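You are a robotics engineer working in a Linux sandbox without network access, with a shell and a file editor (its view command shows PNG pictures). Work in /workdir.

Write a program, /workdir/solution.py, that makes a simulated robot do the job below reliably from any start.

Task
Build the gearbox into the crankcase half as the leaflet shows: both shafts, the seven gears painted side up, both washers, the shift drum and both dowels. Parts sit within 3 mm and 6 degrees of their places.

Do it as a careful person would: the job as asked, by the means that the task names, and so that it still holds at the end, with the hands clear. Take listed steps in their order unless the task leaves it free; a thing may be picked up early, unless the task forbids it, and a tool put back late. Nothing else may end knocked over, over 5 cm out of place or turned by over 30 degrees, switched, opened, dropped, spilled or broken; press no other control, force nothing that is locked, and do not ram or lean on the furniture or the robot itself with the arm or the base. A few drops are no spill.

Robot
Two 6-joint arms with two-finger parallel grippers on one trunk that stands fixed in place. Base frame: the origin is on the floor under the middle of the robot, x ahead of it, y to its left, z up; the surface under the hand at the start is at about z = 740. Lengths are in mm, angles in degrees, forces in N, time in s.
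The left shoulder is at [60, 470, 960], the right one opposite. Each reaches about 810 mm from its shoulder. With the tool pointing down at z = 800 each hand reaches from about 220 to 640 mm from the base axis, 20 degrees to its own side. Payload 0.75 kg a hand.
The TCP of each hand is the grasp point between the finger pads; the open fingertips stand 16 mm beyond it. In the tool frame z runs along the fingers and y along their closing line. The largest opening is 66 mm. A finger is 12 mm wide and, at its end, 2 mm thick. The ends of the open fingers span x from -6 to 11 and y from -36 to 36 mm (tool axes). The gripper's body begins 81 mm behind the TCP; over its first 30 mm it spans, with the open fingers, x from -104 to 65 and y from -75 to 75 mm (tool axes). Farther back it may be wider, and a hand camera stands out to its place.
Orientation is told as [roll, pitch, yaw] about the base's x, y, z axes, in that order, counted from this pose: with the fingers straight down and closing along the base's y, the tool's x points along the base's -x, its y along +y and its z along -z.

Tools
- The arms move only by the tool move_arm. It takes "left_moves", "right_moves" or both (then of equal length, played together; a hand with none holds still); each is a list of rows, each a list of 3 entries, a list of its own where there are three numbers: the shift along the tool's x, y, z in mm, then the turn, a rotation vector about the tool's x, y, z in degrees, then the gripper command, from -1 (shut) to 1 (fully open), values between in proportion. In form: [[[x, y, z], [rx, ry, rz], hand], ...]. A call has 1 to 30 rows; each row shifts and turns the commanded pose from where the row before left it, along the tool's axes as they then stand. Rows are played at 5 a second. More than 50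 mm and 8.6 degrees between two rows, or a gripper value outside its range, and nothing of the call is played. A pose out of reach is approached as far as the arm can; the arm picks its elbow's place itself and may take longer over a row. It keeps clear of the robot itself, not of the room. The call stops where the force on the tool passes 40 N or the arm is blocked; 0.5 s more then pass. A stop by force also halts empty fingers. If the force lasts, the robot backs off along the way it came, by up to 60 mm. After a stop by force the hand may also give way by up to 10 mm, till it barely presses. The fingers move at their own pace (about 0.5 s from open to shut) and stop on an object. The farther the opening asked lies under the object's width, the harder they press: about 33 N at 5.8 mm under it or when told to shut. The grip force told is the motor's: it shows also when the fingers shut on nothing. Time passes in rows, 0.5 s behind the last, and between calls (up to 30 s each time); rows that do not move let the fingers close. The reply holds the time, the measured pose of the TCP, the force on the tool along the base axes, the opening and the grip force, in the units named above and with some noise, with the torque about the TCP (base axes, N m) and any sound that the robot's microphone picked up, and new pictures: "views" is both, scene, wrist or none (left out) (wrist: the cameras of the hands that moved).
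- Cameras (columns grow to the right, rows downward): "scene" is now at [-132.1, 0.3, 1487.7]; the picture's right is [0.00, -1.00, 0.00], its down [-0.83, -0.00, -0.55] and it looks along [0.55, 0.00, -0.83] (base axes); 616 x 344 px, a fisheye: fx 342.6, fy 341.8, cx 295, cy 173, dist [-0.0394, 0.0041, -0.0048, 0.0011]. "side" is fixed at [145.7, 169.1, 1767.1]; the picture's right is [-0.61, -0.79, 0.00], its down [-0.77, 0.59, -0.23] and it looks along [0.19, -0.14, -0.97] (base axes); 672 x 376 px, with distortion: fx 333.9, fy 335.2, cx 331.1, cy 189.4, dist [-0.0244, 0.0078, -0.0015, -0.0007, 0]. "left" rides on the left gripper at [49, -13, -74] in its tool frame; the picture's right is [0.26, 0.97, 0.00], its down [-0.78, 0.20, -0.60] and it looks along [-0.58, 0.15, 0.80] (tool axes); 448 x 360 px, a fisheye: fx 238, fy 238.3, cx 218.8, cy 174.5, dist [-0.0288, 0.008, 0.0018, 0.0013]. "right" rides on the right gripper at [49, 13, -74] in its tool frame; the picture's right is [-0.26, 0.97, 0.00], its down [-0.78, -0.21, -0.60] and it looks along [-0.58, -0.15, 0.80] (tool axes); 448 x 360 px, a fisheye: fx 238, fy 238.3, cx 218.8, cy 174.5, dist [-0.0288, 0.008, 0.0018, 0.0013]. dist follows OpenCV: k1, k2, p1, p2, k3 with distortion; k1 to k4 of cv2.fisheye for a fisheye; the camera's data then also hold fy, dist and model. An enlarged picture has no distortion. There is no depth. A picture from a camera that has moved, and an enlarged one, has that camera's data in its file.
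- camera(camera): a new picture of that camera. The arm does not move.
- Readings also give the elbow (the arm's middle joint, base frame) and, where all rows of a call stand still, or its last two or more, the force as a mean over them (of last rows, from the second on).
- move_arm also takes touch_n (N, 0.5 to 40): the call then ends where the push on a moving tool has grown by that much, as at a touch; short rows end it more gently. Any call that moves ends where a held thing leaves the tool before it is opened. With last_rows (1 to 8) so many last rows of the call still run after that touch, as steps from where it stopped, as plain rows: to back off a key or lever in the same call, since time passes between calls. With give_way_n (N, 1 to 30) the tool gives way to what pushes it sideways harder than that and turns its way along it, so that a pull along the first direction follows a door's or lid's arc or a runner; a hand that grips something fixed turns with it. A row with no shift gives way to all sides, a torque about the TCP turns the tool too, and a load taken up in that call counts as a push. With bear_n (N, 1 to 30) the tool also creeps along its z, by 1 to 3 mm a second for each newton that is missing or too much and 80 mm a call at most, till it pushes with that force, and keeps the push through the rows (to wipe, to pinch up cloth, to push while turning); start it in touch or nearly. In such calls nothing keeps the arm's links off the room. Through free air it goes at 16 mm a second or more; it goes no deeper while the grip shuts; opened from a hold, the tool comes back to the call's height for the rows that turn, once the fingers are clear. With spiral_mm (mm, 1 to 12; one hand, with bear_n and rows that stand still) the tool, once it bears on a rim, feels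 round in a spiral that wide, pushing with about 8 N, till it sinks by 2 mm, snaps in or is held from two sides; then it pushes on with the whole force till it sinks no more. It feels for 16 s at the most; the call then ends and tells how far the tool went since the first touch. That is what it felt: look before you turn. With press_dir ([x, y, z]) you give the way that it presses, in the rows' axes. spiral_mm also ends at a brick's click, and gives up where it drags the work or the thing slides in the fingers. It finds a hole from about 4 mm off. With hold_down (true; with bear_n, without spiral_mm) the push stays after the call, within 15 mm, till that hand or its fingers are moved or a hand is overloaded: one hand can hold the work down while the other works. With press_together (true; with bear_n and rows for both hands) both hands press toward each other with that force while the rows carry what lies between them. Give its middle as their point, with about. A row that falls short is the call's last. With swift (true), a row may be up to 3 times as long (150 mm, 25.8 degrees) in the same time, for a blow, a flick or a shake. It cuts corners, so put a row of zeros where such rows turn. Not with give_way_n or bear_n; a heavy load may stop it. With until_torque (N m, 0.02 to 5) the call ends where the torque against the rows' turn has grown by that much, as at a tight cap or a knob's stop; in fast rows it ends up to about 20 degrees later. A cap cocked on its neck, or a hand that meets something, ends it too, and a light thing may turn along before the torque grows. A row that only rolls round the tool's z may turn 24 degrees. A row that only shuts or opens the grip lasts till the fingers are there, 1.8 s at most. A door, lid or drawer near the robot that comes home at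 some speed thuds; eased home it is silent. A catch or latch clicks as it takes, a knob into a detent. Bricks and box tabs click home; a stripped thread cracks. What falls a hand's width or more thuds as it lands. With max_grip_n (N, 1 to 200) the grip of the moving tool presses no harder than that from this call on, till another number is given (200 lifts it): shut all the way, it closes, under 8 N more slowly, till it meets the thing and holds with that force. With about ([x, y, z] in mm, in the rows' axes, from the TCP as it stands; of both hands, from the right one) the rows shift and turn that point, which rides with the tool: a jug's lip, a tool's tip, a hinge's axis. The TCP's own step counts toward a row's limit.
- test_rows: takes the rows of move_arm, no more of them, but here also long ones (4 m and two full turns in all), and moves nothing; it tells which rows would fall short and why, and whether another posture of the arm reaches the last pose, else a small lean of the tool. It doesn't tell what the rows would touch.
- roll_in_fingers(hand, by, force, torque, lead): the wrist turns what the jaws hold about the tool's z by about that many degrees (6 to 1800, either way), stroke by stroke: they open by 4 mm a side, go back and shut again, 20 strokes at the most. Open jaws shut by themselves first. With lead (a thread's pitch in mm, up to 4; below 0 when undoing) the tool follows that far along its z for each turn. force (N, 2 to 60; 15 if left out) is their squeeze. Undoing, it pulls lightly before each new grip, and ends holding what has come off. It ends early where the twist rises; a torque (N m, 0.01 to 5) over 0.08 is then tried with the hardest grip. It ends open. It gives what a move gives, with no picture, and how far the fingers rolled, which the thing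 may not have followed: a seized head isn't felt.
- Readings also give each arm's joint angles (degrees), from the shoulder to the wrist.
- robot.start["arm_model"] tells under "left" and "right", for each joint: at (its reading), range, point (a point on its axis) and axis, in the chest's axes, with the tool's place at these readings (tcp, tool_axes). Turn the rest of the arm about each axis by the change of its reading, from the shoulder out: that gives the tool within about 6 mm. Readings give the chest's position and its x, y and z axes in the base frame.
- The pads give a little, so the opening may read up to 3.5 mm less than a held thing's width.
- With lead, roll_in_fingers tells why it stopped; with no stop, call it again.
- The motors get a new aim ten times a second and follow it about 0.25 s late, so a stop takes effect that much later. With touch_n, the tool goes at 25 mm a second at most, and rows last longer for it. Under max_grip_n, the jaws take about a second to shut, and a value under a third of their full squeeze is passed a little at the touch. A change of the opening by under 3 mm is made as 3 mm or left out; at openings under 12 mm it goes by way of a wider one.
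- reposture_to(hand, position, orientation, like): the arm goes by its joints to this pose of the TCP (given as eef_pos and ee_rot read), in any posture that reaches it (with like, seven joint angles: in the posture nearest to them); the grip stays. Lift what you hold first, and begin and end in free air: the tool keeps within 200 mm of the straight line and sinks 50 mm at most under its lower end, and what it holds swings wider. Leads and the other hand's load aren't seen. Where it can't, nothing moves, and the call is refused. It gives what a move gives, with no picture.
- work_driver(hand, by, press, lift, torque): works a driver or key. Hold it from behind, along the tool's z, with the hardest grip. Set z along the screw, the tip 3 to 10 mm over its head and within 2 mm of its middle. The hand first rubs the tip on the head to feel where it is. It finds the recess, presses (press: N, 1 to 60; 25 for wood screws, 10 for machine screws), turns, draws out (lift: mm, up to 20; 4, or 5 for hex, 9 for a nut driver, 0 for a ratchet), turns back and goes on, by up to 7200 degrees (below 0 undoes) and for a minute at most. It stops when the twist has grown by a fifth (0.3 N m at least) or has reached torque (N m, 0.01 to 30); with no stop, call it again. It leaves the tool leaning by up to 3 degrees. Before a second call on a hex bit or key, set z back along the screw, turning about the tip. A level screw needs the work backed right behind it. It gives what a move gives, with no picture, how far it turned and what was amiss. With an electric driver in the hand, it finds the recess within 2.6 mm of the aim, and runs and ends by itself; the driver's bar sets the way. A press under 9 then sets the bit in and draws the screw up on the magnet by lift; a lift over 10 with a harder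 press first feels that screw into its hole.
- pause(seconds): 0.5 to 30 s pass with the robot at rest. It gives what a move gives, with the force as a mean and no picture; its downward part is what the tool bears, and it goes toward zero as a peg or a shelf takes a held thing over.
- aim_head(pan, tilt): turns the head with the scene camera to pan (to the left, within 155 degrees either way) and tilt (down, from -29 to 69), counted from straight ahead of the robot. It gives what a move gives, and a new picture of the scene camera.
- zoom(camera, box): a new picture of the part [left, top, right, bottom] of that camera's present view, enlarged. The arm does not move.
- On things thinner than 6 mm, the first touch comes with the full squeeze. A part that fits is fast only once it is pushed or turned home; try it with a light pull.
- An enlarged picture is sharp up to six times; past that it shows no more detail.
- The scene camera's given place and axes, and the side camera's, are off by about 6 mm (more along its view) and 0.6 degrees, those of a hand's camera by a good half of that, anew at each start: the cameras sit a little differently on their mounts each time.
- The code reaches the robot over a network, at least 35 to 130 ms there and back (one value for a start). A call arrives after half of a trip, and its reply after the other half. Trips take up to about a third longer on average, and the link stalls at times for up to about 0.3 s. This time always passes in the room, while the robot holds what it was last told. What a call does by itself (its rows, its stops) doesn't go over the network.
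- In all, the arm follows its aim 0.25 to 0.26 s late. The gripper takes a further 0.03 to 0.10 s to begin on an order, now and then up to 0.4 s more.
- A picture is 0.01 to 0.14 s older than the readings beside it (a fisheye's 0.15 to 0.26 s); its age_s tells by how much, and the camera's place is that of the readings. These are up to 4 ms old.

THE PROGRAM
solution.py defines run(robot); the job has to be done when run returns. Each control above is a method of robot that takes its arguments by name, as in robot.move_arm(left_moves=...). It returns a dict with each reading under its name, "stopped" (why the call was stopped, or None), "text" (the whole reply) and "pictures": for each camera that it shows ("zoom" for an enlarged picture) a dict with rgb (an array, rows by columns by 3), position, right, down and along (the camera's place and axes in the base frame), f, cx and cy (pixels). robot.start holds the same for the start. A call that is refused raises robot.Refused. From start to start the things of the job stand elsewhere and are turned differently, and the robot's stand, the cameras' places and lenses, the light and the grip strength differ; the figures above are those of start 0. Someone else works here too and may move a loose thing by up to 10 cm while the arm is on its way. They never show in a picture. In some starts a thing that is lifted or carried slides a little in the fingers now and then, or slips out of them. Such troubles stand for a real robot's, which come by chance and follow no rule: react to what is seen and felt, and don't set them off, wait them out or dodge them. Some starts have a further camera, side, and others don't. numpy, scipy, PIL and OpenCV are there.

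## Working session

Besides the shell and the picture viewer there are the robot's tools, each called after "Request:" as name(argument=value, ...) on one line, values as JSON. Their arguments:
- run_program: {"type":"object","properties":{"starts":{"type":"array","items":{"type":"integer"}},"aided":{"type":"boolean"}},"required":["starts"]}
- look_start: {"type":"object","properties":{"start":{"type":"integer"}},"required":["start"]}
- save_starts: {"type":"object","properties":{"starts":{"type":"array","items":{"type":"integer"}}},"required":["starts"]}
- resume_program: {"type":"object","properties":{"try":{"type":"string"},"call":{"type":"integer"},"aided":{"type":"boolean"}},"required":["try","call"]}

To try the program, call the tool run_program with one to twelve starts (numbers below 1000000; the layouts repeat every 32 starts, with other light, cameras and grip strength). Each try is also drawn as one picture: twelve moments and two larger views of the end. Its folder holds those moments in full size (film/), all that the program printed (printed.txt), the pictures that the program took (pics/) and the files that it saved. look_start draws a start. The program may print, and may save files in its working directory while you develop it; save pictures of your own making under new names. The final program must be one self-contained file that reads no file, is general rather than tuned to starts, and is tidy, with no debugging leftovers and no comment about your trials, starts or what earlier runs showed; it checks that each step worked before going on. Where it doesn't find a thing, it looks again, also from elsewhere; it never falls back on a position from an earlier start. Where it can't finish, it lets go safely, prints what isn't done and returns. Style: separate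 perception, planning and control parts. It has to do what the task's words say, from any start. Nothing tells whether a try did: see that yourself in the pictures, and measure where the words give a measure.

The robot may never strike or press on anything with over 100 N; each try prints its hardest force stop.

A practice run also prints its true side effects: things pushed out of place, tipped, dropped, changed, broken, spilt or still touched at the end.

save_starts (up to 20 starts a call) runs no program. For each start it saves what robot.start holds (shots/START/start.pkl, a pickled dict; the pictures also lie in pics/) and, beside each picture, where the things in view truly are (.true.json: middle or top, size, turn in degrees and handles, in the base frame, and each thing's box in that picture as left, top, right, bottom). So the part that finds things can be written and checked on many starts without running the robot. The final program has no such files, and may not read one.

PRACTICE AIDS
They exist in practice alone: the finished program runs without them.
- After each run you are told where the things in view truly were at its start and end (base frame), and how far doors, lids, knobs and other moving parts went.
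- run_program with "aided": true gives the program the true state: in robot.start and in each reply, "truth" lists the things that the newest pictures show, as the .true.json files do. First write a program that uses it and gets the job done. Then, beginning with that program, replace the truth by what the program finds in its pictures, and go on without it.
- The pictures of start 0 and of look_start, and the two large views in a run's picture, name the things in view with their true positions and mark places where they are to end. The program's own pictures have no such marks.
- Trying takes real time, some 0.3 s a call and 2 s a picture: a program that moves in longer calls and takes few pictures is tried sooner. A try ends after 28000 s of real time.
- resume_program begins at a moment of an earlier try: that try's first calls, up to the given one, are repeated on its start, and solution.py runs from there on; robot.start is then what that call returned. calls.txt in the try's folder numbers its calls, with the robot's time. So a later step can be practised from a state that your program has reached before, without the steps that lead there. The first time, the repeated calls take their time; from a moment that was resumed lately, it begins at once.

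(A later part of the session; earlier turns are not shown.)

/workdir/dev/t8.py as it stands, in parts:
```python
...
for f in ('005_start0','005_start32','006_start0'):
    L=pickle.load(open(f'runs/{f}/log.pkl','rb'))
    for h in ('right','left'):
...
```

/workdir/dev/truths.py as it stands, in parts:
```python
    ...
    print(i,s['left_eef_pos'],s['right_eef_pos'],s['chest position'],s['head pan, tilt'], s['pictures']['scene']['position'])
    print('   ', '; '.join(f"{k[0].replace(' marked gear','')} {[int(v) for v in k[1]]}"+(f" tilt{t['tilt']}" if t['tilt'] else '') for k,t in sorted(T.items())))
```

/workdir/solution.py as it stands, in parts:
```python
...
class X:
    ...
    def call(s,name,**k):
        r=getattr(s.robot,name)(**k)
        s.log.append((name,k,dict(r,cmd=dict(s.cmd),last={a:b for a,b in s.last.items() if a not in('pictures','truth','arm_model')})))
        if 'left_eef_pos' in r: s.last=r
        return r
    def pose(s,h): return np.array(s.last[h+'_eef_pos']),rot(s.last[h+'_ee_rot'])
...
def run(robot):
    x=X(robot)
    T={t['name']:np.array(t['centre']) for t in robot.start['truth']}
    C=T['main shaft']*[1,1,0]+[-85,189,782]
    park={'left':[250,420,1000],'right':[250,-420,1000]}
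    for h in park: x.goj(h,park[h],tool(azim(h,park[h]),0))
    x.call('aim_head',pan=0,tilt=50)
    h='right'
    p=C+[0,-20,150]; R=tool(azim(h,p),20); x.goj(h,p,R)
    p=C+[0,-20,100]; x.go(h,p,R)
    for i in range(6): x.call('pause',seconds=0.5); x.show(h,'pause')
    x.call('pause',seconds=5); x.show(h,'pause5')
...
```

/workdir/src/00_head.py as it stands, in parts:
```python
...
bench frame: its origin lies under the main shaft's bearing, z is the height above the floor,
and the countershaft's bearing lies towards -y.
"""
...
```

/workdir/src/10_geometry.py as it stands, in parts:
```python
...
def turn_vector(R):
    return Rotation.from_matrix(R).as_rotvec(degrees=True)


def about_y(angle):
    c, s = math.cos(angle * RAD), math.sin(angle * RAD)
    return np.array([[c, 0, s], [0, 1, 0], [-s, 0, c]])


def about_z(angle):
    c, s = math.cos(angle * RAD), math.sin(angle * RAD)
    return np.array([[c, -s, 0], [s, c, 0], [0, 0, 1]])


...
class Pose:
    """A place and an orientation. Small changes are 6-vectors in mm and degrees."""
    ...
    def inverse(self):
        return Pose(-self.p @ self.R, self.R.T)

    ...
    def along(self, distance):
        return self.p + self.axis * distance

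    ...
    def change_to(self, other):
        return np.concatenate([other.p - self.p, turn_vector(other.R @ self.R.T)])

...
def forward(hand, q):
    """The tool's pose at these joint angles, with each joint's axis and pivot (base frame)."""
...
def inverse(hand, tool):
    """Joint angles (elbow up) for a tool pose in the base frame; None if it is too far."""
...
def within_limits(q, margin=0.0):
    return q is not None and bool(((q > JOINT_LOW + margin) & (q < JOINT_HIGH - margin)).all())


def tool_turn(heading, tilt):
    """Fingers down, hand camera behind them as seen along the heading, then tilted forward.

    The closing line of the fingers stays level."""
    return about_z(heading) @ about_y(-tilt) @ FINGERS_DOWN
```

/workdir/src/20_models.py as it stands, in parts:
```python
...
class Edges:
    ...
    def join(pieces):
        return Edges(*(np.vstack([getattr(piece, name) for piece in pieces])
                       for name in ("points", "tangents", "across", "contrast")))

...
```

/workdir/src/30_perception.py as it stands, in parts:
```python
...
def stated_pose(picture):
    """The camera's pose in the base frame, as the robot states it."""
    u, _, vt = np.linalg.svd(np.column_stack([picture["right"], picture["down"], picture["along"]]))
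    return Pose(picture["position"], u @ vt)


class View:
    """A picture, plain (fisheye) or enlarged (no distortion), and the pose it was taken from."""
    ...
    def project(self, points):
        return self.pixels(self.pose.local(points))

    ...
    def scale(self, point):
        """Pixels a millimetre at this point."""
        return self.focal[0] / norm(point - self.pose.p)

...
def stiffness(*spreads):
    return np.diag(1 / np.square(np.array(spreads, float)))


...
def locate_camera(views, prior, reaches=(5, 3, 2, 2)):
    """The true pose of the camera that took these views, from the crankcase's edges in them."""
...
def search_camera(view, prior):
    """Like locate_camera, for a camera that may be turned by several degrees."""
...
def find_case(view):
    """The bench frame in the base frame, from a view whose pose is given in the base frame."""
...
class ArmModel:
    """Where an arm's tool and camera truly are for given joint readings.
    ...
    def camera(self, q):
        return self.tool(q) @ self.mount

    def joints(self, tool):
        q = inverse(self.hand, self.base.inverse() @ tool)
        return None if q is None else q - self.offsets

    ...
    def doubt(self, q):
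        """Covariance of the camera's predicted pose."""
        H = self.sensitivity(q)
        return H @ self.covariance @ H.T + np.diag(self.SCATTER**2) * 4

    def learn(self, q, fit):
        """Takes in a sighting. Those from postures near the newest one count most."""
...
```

```bash
cd /workdir && cat > src/50_control.py <<'E'
# ======================================================================================
# Control
# ======================================================================================

OPEN = 66.0


class Trouble(Exception):
    """A step did not work out."""


class Halted(Trouble):
    """The robot ended a move before its last row."""


class Arm:
    """One arm: it keeps track of the commanded pose and brings the true tool where it is wanted."""

    def __init__(self, robot, hand):
        self.robot, self.hand = robot, hand
        self.take(robot.start)
        self.command = self.q
        self.opening = OPEN
        self.stated_mount = self.reading.inverse() @ stated_pose(robot.start["pictures"][hand])
        self.model = None

    def take(self, reply):
        R = Rotation.from_euler("xyz", reply[self.hand + "_ee_rot"], degrees=True).as_matrix()
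        self.reading = Pose(reply[self.hand + "_eef_pos"], R @ FINGERS_DOWN)
        self.q = inverse(self.hand, self.reading)
        self.width = reply[self.hand + "_width"]
        self.force = np.array(reply[self.hand + "_wrist_force"])

    @property
    def tool(self):
        return self.model.tool(self.q)

    def play(self, postures, still=0, **options):
        """Commands these joint postures in turn, one row each."""
        grip = float(np.clip(2 * self.opening / OPEN - 1, -1, 1))
        postures = list(postures) + [postures[-1]] * still
        for first in range(0, len(postures), 30):
            batch = postures[first:first + 30]
            poses = [forward(self.hand, q)[0] for q in [self.command] + batch]
            steps = [a.inverse() @ b for a, b in zip(poses, poses[1:])]
            rows = [[step.p.tolist(), turn_vector(step.R).tolist(), grip] for step in steps]
            reply = self.robot.move_arm(**{self.hand + "_moves": rows}, **options)
            self.take(reply)
            self.command = batch[-1]
            if reply["stopped"] or "out of reach" in reply["text"]:
                self.command = self.q
                raise Halted(reply["stopped"] or "a pose was out of reach")

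    def rows_between(self, start, end, pace):
        """Postures from one to another that are near enough together to be rows."""
        count = 1
        while True:
            postures = [start + (end - start) * k / count for k in range(count + 1)]
            poses = [forward(self.hand, q)[0] for q in postures]
            steps = np.array([a.change_to(b) for a, b in zip(poses, poses[1:])])
            excess = max(norm(steps[:, :3], axis=1).max() / pace, norm(steps[:, 3:], axis=1).max() / 8)
            if excess <= 1:
                return postures[1:]
            count = max(count + 1, int(count * excess))

    def swing_to(self, q, pace=45, still=0):
        self.play(self.rows_between(self.command, q, pace), still)

    def picture(self, box=None):
        """A view from the hand's camera, placed by the arm's model, and the joints it was taken at."""
        if box is None:
            picture = self.robot.camera(camera=self.hand)["pictures"][self.hand]
        else:
            picture = self.robot.zoom(camera=self.hand, box=box)["pictures"]["zoom"]
        self.reading = stated_pose(picture) @ self.stated_mount.inverse()
        self.q = inverse(self.hand, self.reading)
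        return View(picture, self.model.camera(self.q))


E
cat > dev/rec.py <<'E'
# ---- development only: records all calls, so that a try can be replayed offline ----
import pickle as _pickle, time as _time, traceback as _tb
np.set_printoptions(linewidth=200, suppress=True, precision=2)
_TRACE = open('trace.txt', 'w')
def _strip(r):
    r = dict(r)
    r['pictures'] = {n: {k: v for k, v in p.items() if k != 'rgb'} for n, p in r.get('pictures', {}).items()}
    return r
class Recorder:
    def __init__(s, robot):
        s._r = robot; s.start = robot.start; s.Refused = robot.Refused
        s.log = [('start', {}, _strip(robot.start))]; s.notes = []; s.truth = {}; s.t0 = _time.time()
        s._truth(robot.start)
    def _truth(s, r):
        if r.get('truth'): s.truth = r['truth']
    def __getattr__(s, name):
        def call(**k):
            try: r = getattr(s._r, name)(**k)
            except s.Refused as e:
                s.log.append((name, k, {'refused': str(e)})); trace('REFUSED', name, e); raise
            s.log.append((name, k, _strip(r))); s._truth(r)
            if r.get('stopped'): trace('STOPPED', r['stopped'])
            return r
        return call
    def note(s, *a): s.notes.append((len(s.log) - 1,) + a)
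    def save(s): _pickle.dump((s.log, s.notes), open('log.pkl', 'wb'))
REC = None
def trace(*a):
    print(f'{len(REC.log)-1:4d}', *a, file=_TRACE); _TRACE.flush()
def run(robot):
    global REC
    REC = Recorder(robot)
    try: main(REC)
    except Exception: print(_tb.format_exc()[-1500:]); trace(_tb.format_exc())
    finally: REC.save(); print('calls', len(REC.log), 'real', round(_time.time() - REC.t0), 'cpu', round(_time.process_time()))
E
cat > dev/exp4.py <<'E'
def look(arm, search=False):
    view = arm.picture()
    prior = np.linalg.inv(arm.model.doubt(arm.q))
    fit = search_camera(view, stiffness(20,20,20,5,5,5)) if search else locate_camera([view], prior)
    d = view.pose.change_to(fit.pose)
    if fit.matched > 60 and fit.share > 0.3:
        if not search:
            view.pose = fit.pose; fit = locate_camera([view], stiffness(20,20,20,5,5,5), (2, 2))
        arm.model.learn(arm.q, fit)
    view.pose = arm.model.camera(arm.q)
    trace('look', arm.hand, fit.matched, fit.expected, d)
    REC.note('view', arm.hand, view.pose.p, view.pose.R, arm.tool.p, arm.tool.R, arm.width)
    return view
def zoom_at(arm, view, p, half):
    u = view.project(p); h = half * view.scale(np.array(p))
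    box = [int(max(0,u[0]-h)), int(max(0,u[1]-h)), int(min(447,u[0]+h)), int(min(359,u[1]+h))]
    try:
        v = arm.picture(box); REC.note('view', arm.hand, v.pose.p, v.pose.R, arm.tool.p, arm.tool.R, arm.width)
    except REC.Refused: pass
def head_of(arm, p):
    d = np.array(p) - arm.model.foot.p; return math.degrees(math.atan2(d[1], d[0]))
def goto(arm, p, yaw, tilt, still=3):
    for t in range(tilt, 60, 4):
        R = tool_turn(head_of(arm, p), t) @ about_z(yaw)
        q = arm.model.joints(Pose(p, R))
        if within_limits(q): arm.swing_to(q, still=still); return True
    trace('unreachable', p); return False
def main(robot):
    arms = {h: Arm(robot, h) for h in SIDES}
    park = np.array([5, -28, 120, 0, 88, 0.])
    for a in arms.values(): a.swing_to(park)
    pic = robot.aim_head(pan=0, tilt=52)['pictures']['scene']
    fit = find_case(View(pic, stated_pose(pic))); base = fit.pose.inverse()
    sv = View(pic, base @ stated_pose(pic))
    u = sv.project(CASE_MIDDLE); z = robot.zoom(camera='scene', box=[int(u[0]-65), int(u[1]-65), int(u[0]+65), int(u[1]+65)])['pictures']['zoom']
    f = locate_camera([View(z, sv.pose)], stiffness(10,10,15,.7,.7,.7)); trace('scene', f.matched, f.expected, sv.pose.change_to(f.pose)); sv.pose = f.pose
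    T = {t['name']: np.array(t['centre']) for t in robot.start['truth']}
    O = T['main shaft'] * [1,1,0] + [-85.0, 188.8, 0]
    for h, a in arms.items():
        s = SIDES[h]
        a.model = ArmModel(h, base, a.stated_mount)
        for k, (p, yaw, tilt) in enumerate([((-40,40*s,930),0,10), ((-10,60*s,920),70,10), ((-60,0,915),130,20), ((-110,110*s,960),40,30), ((-80,30*s,980),-40,0), ((0,20*s,915),-100,15), ((-120,-30*s,930),-10,35)]):
            goto(a, p, yaw, tilt); look(a, True)
        trace(h, a.model.numbers)
        if h == 'right':
            for name, top in (('main shaft', 862), ('countershaft', 846)):
                c = T[name] - O
                for p, yaw, tilt in [(c*[1,1,0]+[-10,-10,905], 0, 0), (c*[1,1,0]+[-15,-45,905], 0, 35), (c*[1,1,0]+[-45,-10,905], 60, 10)]:
                    goto(a, p, yaw, tilt); v = look(a); zoom_at(a, v, c*[1,1,0]+[0,0,top-15], 28); zoom_at(a, v, c*[1,1,0]+[0,0,775], 28)
            c = T['shift drum'] - O
            for p, yaw, tilt in [(c*[1,1,0]+[0,0,880], 0, 0), (c*[1,1,0]+[-10,-30,870], 0, 40)]:
                goto(a, p, yaw, tilt); v = look(a); zoom_at(a, v, c, 62)
            for t in robot.start['truth']:
                if t['name'] in ('thrust washer', 'case dowel') and t['centre'][1] < -280:
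                    c = np.array(t['centre']) - O
                    goto(a, c*[1,1,0]+[0,0,880], 0, 0, 0); goto(a, c+[0,0,55], 0, 0); v = look(a); zoom_at(a, v, c, 22)
                    goto(a, c*[1,1,0]+[0,0,880], 0, 0, 0)
            # fingers in the scene camera
            for roll in (0, 90, 180):
                R = about_z(90) @ about_y(-75) @ FINGERS_DOWN @ about_z(roll - 90)
                q = a.model.joints(Pose((-90, 10, 930), R))
                trace('finger', q)
                if not within_limits(q): continue
                a.swing_to(q, still=4); a.take(robot.pause(seconds=2))
                for back, half in ((25, 30), (70, 75)):
                    u = sv.project(a.tool.along(-back))
                    robot.zoom(camera='scene', box=[int(u[0]-half), int(u[1]-half), int(u[0]+half), int(u[1]+half)])
                    REC.note('view', 'scene', sv.pose.p, sv.pose.R, a.tool.p, a.tool.R, a.width)
        else:
            for name in ('red', 'green', 'white', 'purple', 'orange'):
                c = T[name + ' marked gear'] - O
                goto(a, c*[1,1,0]+[0,0,860], 0, 0, 0)
                for p, yaw, tilt in [(c+[0,0,60], 0, 0), (c+[0,0,50], 0, 30)][:2 if name in ('red','white') else 1]:
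                    goto(a, p, yaw, tilt); v = look(a); zoom_at(a, v, c, 36 if name == 'red' else 27)
                goto(a, c*[1,1,0]+[0,0,860], 0, 0, 0)
            goto(a, (-40, 30, 930), 0, 10)
            q0 = a.command; rng = np.random.default_rng(0); amp = np.array([.6, 1.8, .8, .9, .8, .9])
            for k in range(60):
                q = q0 + amp * np.array([(2/np.pi)*np.arcsin(np.sin(2*np.pi*k/30 + ph)) for ph in (0,0,0,0,0,0)])
                a.play([q]); REC.note('servo', h, q, a.q, a.force)
            for k in range(6):
                q = q0 + rng.normal(size=6) * (0 if k % 2 else 1); pose = forward(h, q)[0]
                r = robot.reposture_to(hand=h, position=pose.p.tolist(), orientation=Rotation.from_matrix(pose.R @ FINGERS_DOWN).as_euler('xyz', degrees=True).tolist())
                a.take(r); a.command = q; trace('reposture', r['time_s'], q - a.q)
                a.play([q]); trace('  still', q - a.q)
            goto(a, (-40, 30, 930), 0, 10)
        trace(h, a.model.numbers)
        goto(a, (-100, 200*s, 960), 0, 0, 0)
        a.swing_to(park)
E
cat src/[0-5]*.py dev/rec.py dev/exp4.py > solution.py; python3 -m py_compile solution.py
```

```text
(no output)
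```

Request:
run_program(starts=[0], aided=true)

```text
start 0: the program ran to its end; ended at 209 s after 197 calls; force stops 0; side effects: none; picture: runs/007_start0/film.png
truly, at the start (base frame, mm): main shaft middle [500.0, -205.0, 803.0], turned 90.0 degrees; countershaft middle [450.0, -255.0, 795.0], turned 90.0 degrees; red marked gear middle [456.0, 224.0, 748.0], turned 156.0 degrees; yellow marked gear middle [637.0, 203.0, 748.0], turned -73.0 degrees; green marked gear middle [419.0, 149.0, 748.0], turned -180.0 degrees; blue marked gear middle [269.0, -80.0, 748.0], turned -63.0 degrees; white marked gear middle [239.0, 162.0, 748.0], turned 0.0 degrees; orange marked gear middle [247.0, 27.0, 748.0], turned -61.0 degrees; purple marked gear middle [302.0, 195.0, 748.0], turned 158.0 degrees; thrust washer middle [282.0, -200.0, 748.0], turned 90.0 degrees; case dowel middle [282.0, -336.0, 750.0], turned 117.0 degrees; thrust washer middle [264.0, -293.0, 741.0], turned 56.0 degrees; case dowel middle [366.0, -306.0, 750.0], turned 103.0 degrees; shift drum middle [232.0, -195.0, 785.0], turned 158.0 degrees; yellow bullet plug middle [324.0, -386.0, 746.0], turned 0.0 degrees; red bullet plug middle [252.0, -386.0, 746.0], turned 0.0 degrees
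truly, at the end (base frame, mm): main shaft middle [500.0, -205.0, 803.0], turned 90.0 degrees; countershaft middle [450.0, -255.0, 795.0], turned 90.0 degrees; red marked gear middle [456.0, 224.0, 748.0], turned 156.0 degrees; yellow marked gear middle [637.0, 203.0, 748.0], turned -73.0 degrees; green marked gear middle [419.0, 149.0, 748.0], turned -180.0 degrees; blue marked gear middle [269.0, -80.0, 748.0], turned -63.0 degrees; white marked gear middle [239.0, 162.0, 748.0], turned 0.0 degrees; orange marked gear middle [247.0, 27.0, 748.0], turned -61.0 degrees; purple marked gear middle [302.0, 195.0, 748.0], turned 158.0 degrees; thrust washer middle [282.0, -200.0, 748.0], turned 90.0 degrees; case dowel middle [282.0, -336.0, 750.0], turned 117.0 degrees; thrust washer middle [264.0, -293.0, 741.0], turned 56.0 degrees; case dowel middle [366.0, -306.0, 750.0], turned 103.0 degrees; shift drum middle [232.0, -195.0, 785.0], turned 158.0 degrees; white bullet plug middle [288.0, -416.0, 746.0], turned 0.0 degrees; red bullet plug middle [252.0, -386.0, 746.0], turned 0.0 degrees
calls 198 real 153 cpu 8
```

```bash
cd /workdir; cat runs/007_start0/trace.txt; ls runs/007_start0/pics | grep zoom.png | tr '\n' ' '
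```

```text
   4 scene 501 508 [-16.     8.34  13.94  -0.39  -0.4   -0.07]
   6 look left 445 502 [-8.61  0.78 -0.99 -1.15  1.67  2.01]
   8 look left 429 470 [ 0.02  3.53 -0.98 -0.26  0.06 -0.09]
  10 look left 291 336 [ 0.48 -0.82 -0.18  0.1   0.06 -0.11]
  12 look left 458 496 [ 0.56 -0.23 -0.2  -0.11  0.02  0.11]
  14 look left 450 508 [ 0.19 -0.29 -0.25  0.07  0.    0.03]
  16 look left 379 408 [-0.49  0.19  0.19 -0.09 -0.1  -0.08]
  18 look left 361 402 [-0.29 -0.31 -0.43 -0.1  -0.11  0.02]
  18 left [-0.37  0.11 -0.54  1.97  0.51  1.23 -4.43  5.09 -1.47 -0.01  0.02  0.73 -3.38  2.23 -0.2  -0.16 -0.  ]
  21 look left 33 104 [ 0.29 -0.09  0.12  0.01 -0.01  0.03]
  22 unreachable [ 41.  240.2 798. ]
  23 look left 34 104 [ 0.31 -0.04  0.11  0.02 -0.01  0.03]
  28 look left 173 377 [ 0.37  0.14 -0.23 -0.04  0.01  0.02]
  33 look left 304 508 [ 0.1  -0.3   0.4   0.06  0.06  0.02]
  34 unreachable [-176.   178.2  798. ]
  35 look left 306 508 [-0.01 -0.03  0.21  0.01  0.06  0.01]
  40 look left 251 508 [0.07 0.07 0.17 0.03 0.11 0.08]
  45 look left 251 473 [ 0.16 -0.27 -0.02 -0.03  0.01  0.01]
 109 reposture 104.7 [ 0.18 -0.49  0.31  0.11 -0.52  0.13]
 110   still [ 0.15 -0.44  0.14  0.11 -0.3   0.09]
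 111 reposture 106.2 [ 0.02 -0.4  -0.51  0.02  0.03 -0.28]
 112   still [ 0.03 -0.41 -0.48  0.01  0.02 -0.27]
 113 reposture 107.8 [-0.09 -0.66 -0.73 -0.17 -0.24  0.03]
 114   still [-0.07 -0.69 -0.65 -0.07 -0.29  0.02]
 115 reposture 109.4 [ 0.2  -0.51  0.43  0.04 -0.28  0.1 ]
 116   still [ 0.17 -0.52  0.35  0.04 -0.29  0.08]
 117 reposture 110.9 [ 0.21 -0.45 -0.42 -0.28 -0.08  0.21]
 118   still [ 0.21 -0.47 -0.42 -0.3  -0.06  0.31]
 119 reposture 112.5 [-0.24 -0.54  0.26  0.36 -0.07 -0.04]
 120   still [-0.23 -0.58  0.27  0.38 -0.16 -0.13]
 121 left [-0.44  0.32 -0.74  2.06  0.57  1.14 -4.85  5.14 -1.98 -0.01 -0.03  0.65 -3.24  1.13 -0.18 -0.13 -0.  ]
 125 look right 429 475 [-7.83  8.8  -1.78 -0.61 -2.35 -2.3 ]
 127 look right 357 376 [-2.91  1.29 -0.99 -0.95 -0.44 -0.22]
 129 look right 375 436 [-0.54 -0.81 -0.41  0.15  0.16  0.09]
 131 look right 491 508 [-0.2   0.26  0.72  0.03 -0.1  -0.04]
 133 look right 430 478 [1.48 0.25 1.   0.01 0.35 0.05]
 135 look right 353 407 [-0.07 -0.24 -0.11  0.1  -0.13 -0.05]
 137 look right 296 299 [-0.38 -0.5   0.54  0.04  0.11  0.05]
 137 right [ 0.48  0.07  0.11 -2.72 -0.4   3.41 -8.69  8.7   0.85 -0.2  -0.06  0.72 -0.59 -0.07  0.13 -0.77  0.09]
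 139 look right 166 300 [ 0.26 -0.56  0.25  0.02 -0.05 -0.01]
 143 look right 169 189 [-0.03  0.43  0.09 -0.03  0.05 -0.03]
 147 look right 44 50 [ 0.   -0.01 -0.2  -0.04  0.03  0.03]
 151 look right 129 330 [-0.15 -0.16  0.14 -0.02 -0.01  0.03]
 155 look right 188 225 [-0.1   0.25  0.11 -0.04 -0.02 -0.02]
 159 look right 60 67 [-0.07 -0.06 -0.16 -0.06  0.03 -0.02]
 163 look right 432 508 [ 0.08  0.03  0.03 -0.11  0.03  0.03]
 164 unreachable [-193.  -208.8  870. ]
 165 look right 432 508 [ 0.07  0.    0.19 -0.05  0.02  0.03]
 169 look right 67 359 [ 0.11 -0.07  0.05 -0.06  0.05 -0.07]
 174 look right 251 503 [-0.3  -0.06  0.26 -0.05  0.08 -0.02]
 179 look right 14 232 [-0.75  0.33 -0.22 -0.    0.12  0.17]
 181 finger [ 44.45  24.57 114.21 119.73  50.05 124.13]
 186 finger [  44.45   24.57  114.21  119.73   50.05 -145.87]
 191 finger [ 44.45  24.57 114.21 119.73  50.05 -55.87]
 195 right [ 0.46  0.02 -0.12 -2.69 -0.16  3.38 -9.    8.44 -0.02 -0.26 -0.05  0.58 -0.7   0.1   0.13 -0.72  0.09]
004_zoom.png 026_zoom.png 028_zoom.png 034_zoom.png 040_zoom.png 042_zoom.png 048_zoom.png 053_zoom.png 162_zoom.png 163_zoom.png 167_zoom.png 168_zoom.png 171_zoom.png 172_zoom.png 175_zoom.png 176_zoom.png 180_zoom.png 181_zoom.png 184_zoom.png 185_zoom.png 188_zoom.png 190_zoom.png 195_zoom.png 200_zoom.png 206_zoom.png 212_zoom.png 213_zoom.png 218_zoom.png 219_zoom.png 222_zoom.png 223_zoom.png 
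```

```bash
cd /workdir; head -30 runs/007_start0/calls.txt | cut -c1-150; cat > dev/off.py <<'E'
"""offline helpers"""
import glob,pickle,os,re,sys,json
import numpy as np, cv2
np.set_printoptions(linewidth=200,suppress=True,precision=2)
def source(pat='src/*.py'): return ''.join(open(f).read() for f in sorted(glob.glob('/workdir/'+pat)))
class Pic(dict):
    def __missing__(s,k):
        if k=='rgb': return cv2.imread(s['file'])[:,:,::-1].copy()
        raise KeyError(k)
def load(run):
    d=glob.glob(f'/workdir/runs/{run}*')[0] if not os.path.isdir(run) else run
    log,notes=pickle.load(open(d+'/log.pkl','rb'))
    files={}
    for f in sorted(glob.glob(d+'/pics/*.png'),key=lambda f:int(os.path.basename(f).split('_')[0])):
        files.setdefault(os.path.basename(f)[:-4].split('_')[1],[]).append(f)
    for n,k,r in log:
        for name in list(r.get('pictures',{})):
            r['pictures'][name]=Pic(r['pictures'][name],file=files[name].pop(0) if files.get(name) else None)
    return log,notes
def picture(log,i): return list(log[i][2]['pictures'].values())[0]
def montage(ims,cols,out,labels=None):
    H=max(i.shape[0] for i in ims);W=max(i.shape[1] for i in ims); rows=(len(ims)+cols-1)//cols
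    M=np.zeros((rows*H,cols*W,3),np.uint8)
    for k,i in enumerate(ims):
        i=np.ascontiguousarray(i)
        if labels: cv2.putText(i,str(labels[k]),(3,14),0,0.5,(255,255,0),1)
        M[k//cols*H:k//cols*H+i.shape[0],k%cols*W:k%cols*W+i.shape[1]]=i
    cv2.imwrite('/workdir/view/'+out,M[:,:,::-1])
E
python3 - <<'E'
import sys; sys.path.insert(0,'/workdir/dev')
from off import *
log,notes=load('007')
Z=[i for i,l in enumerate(log) if l[0]=='zoom']
print(Z)
montage([picture(log,i)['rgb'] for i in Z[1:8]+Z[20:25]],4,'a.png',Z[1:8]+Z[20:25])
montage([picture(log,i)['rgb'] for i in Z[8:20]],4,'b.png',Z[8:20])
montage([picture(log,i)['rgb'] for i in Z[25:]],3,'c.png',Z[25:])
S=[n for n in notes if n[1]=='servo']
q0=np.mean([n[3] for n in S],0)
for n in S[:45]: print(n[3]-q0,n[3]-n[4],n[5])
E
```

```text
1 2.6 s move_arm
2 4.8 s move_arm
3 5.9 s aim_head
4 7.5 s zoom
5 11.5 s move_arm
6 11.6 s camera
7 14.9 s move_arm
8 15.0 s camera
9 18.5 s move_arm
10 18.5 s camera
11 22.4 s move_arm
12 22.4 s camera
13 26.2 s move_arm
14 26.3 s camera
15 29.7 s move_arm
16 29.7 s camera
17 34.0 s move_arm
18 34.0 s camera
19 36.5 s move_arm
20 38.1 s move_arm
21 38.1 s camera
22 38.2 s zoom
23 38.3 s camera
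24 38.4 s zoom
25 39.4 s move_arm
26 40.3 s move_arm
27 41.9 s move_arm
28 41.9 s camera
29 42.0 s zoom
30 43.0 s move_arm
[4, 22, 24, 29, 34, 36, 41, 46, 140, 141, 144, 145, 148, 149, 152, 153, 156, 157, 160, 161, 164, 166, 170, 175, 180, 185, 186, 190, 191, 194, 195]
[ 0.  0.  0.  0.  0. -0.] [ 0.04  0.47  0.02  0.01 -0.44  0.16] [-3.3  3.3  0.5]
[0.08 0.24 0.11 0.12 0.11 0.12] [ 0.13  0.53  0.09  0.03 -0.42  0.32] [-7.8 11.2 -1.9]
[0.16 0.48 0.21 0.24 0.21 0.24] [ 0.21  0.46  0.29  0.08 -0.61  0.38] [-6.7 10.2 -1.8]
[0.24 0.72 0.32 0.36 0.32 0.36] [ 0.24  0.69  0.37  0.19 -0.27  0.54] [ 1.2 -2.1  4.2]
[0.32 0.96 0.43 0.48 0.43 0.48] [ 0.25  0.4   0.42  0.11 -0.5   0.17] [-5.4  8.4 -0.4]
[0.4  1.2  0.53 0.6  0.53 0.6 ] [ 0.2   0.52  0.45  0.17 -0.4   0.08] [0.2 1.4 2.4]
[0.48 1.44 0.64 0.72 0.64 0.72] [0.16 0.77 0.15 0.21 0.   0.09] [ 1. -1.  3.]
[0.56 1.68 0.75 0.84 0.75 0.84] [ 0.12  0.52  0.29  0.04 -0.35  0.19] [-4.5  7.  -0.4]
[0.56 1.68 0.75 0.84 0.75 0.84] [ 0.09  0.46  0.36  0.06 -0.45  0.07] [-4.6  6.3  0.9]
[0.48 1.44 0.64 0.72 0.64 0.72] [ 0.01  0.16  0.32 -0.06 -0.67 -0.05] [-2.3  2.7  1.4]
[0.4  1.2  0.53 0.6  0.53 0.6 ] [-0.07 -0.03  0.11  0.01 -0.32 -0.14] [ 0.3 -0.6  1.5]
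[0.32 0.96 0.43 0.48 0.43 0.48] [-0.03 -0.33  0.13 -0.11 -0.49 -0.24] [-4.   5.3 -2.6]
[0.24 0.72 0.32 0.36 0.32 0.36] [-0.1  -0.55  0.19  0.07 -0.58 -0.34] [-5.6  8.7 -2.4]
[0.16 0.48 0.21 0.24 0.21 0.24] [-0.14 -0.82  0.37 -0.07 -0.64 -0.41] [ 2.6 -4.7  0.2]
[0.08 0.24 0.11 0.12 0.11 0.12] [ 0.   -0.99  0.12 -0.19 -0.55  0.18] [ 2.  -1.7 -1.8]
[0. 0. 0. 0. 0. 0.] [-0.1  -1.31  0.16 -0.11 -0.22 -0.05] [  6.  -10.    0.2]
[-0.08 -0.24 -0.11 -0.12 -0.11 -0.12] [-0.07 -1.47  0.04 -0.14 -0.49 -0.08] [ 2.1 -2.9 -1.7]
[-0.16 -0.48 -0.21 -0.24 -0.21 -0.24] [-0.14 -1.71 -0.03 -0.07 -0.33 -0.16] [ 0.3 -0.8 -3.7]
[-0.24 -0.72 -0.32 -0.36 -0.32 -0.36] [-0.08 -1.9  -0.14 -0.2  -0.38 -0.24] [ 0.8 -1.9 -4.8]
[-0.32 -0.96 -0.43 -0.48 -0.43 -0.48] [-0.13 -2.17  0.25 -0.04 -0.64 -0.31] [ 0.3  0.2 -3.7]
[-0.4  -1.2  -0.53 -0.6  -0.53 -0.6 ] [-0.2  -2.2   0.2   0.04 -0.71 -0.49] [ 0.4 -1.6 -5.3]
[-0.48 -1.44 -0.64 -0.72 -0.64 -0.72] [-0.08 -1.93  0.15 -0.04 -0.44  0.04] [ 6.1 -9.9 -1.3]
[-0.56 -1.68 -0.75 -0.84 -0.75 -0.84] [-0.14 -1.92 -0.01  0.01 -0.33 -0.03] [ 6.  -7.8 -1.3]
[-0.56 -1.68 -0.75 -0.84 -0.75 -0.84] [-0.12 -1.75  0.05 -0.   -0.36 -0.01] [  8.1 -11.2   0.2]
[-0.48 -1.44 -0.64 -0.72 -0.64 -0.72] [-0.06 -1.43  0.02  0.12 -0.1   0.09] [  8.5 -14.4   0.8]
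[-0.4  -1.2  -0.53 -0.6  -0.53 -0.6 ] [ 0.06 -1.23  0.23 -0.06 -0.37  0.26] [-1.1  0.  -3.8]
[-0.32 -0.96 -0.43 -0.48 -0.43 -0.48] [ 0.15 -0.91  0.21 -0.13 -0.13  0.35] [  6.9 -10.2   1.1]
[-0.24 -0.72 -0.32 -0.36 -0.32 -0.36] [ 0.14 -0.67  0.18  0.01  0.02  0.37] [ 5.9 -8.1  1.5]
[-0.16 -0.48 -0.21 -0.24 -0.21 -0.24] [ 0.2  -0.4   0.09  0.02 -0.05  0.13] [-2.3  4.  -0.5]
[-0.08 -0.24 -0.11 -0.12 -0.11 -0.12] [ 0.2  -0.23  0.33  0.05 -0.19  0.2 ] [-0.8  2.9 -1.3]
[ 0.  0.  0. -0.  0. -0.] [ 0.1   0.04  0.25  0.21 -0.04  0.14] [ 3.9 -4.6  3.4]
[0.08 0.24 0.11 0.12 0.11 0.12] [ 0.09  0.26  0.34  0.14 -0.2   0.24] [-3.1  4.   0.5]
[0.16 0.48 0.21 0.24 0.21 0.24] [ 0.07  0.47  0.49  0.27 -0.14 -0.24] [-0.3  2.3  1.8]
[0.24 0.72 0.32 0.36 0.32 0.36] [-0.    0.68  0.38  0.31  0.01 -0.24] [ 0.1 -1.2  3.3]
[0.32 0.96 0.43 0.48 0.43 0.48] [ 0.05  0.45  0.48  0.26 -0.31 -0.18] [-3.7  4.4 -0.3]
[0.4  1.2  0.53 0.6  0.53 0.6 ] [ 0.13  0.63  0.21  0.18 -0.07 -0.  ] [-1.7  2.6  1.8]
[0.48 1.44 0.64 0.72 0.64 0.72] [0.07 0.57 0.14 0.22 0.01 0.01] [-3.   5.8 -0.6]
[0.56 1.68 0.75 0.84 0.75 0.84] [ 0.04  0.55  0.34  0.17 -0.12 -0.02] [-1.7  3.4  1.3]
[0.56 1.68 0.75 0.84 0.75 0.84] [ 0.01  0.66  0.08  0.07  0.02 -0.02] [-2.4  4.3  1.4]
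[0.48 1.44 0.64 0.72 0.64 0.72] [-0.06  0.36  0.07 -0.05 -0.31 -0.13] [-5.7  8.3 -0.7]
[0.4  1.2  0.53 0.6  0.53 0.6 ] [-0.15  0.02  0.23  0.04 -0.7  -0.32] [-5.2  4.8 -0.3]
[0.32 0.96 0.43 0.48 0.43 0.48] [-0.01 -0.26  0.23 -0.12 -0.67 -0.21] [-4.6  5.9 -2.1]
[0.24 0.72 0.32 0.36 0.32 0.36] [-0.09 -0.47  0.11  0.02 -0.77 -0.01] [-3.1  5.1 -1.6]
[0.16 0.48 0.21 0.24 0.21 0.24] [-0.16 -0.71  0.23 -0.11 -0.7  -0.13] [-3.7  7.5 -2.1]
[0.08 0.24 0.11 0.12 0.11 0.12] [-0.15 -0.88  0.09 -0.12 -0.64 -0.29] [-4.3  5.8 -3. ]
```

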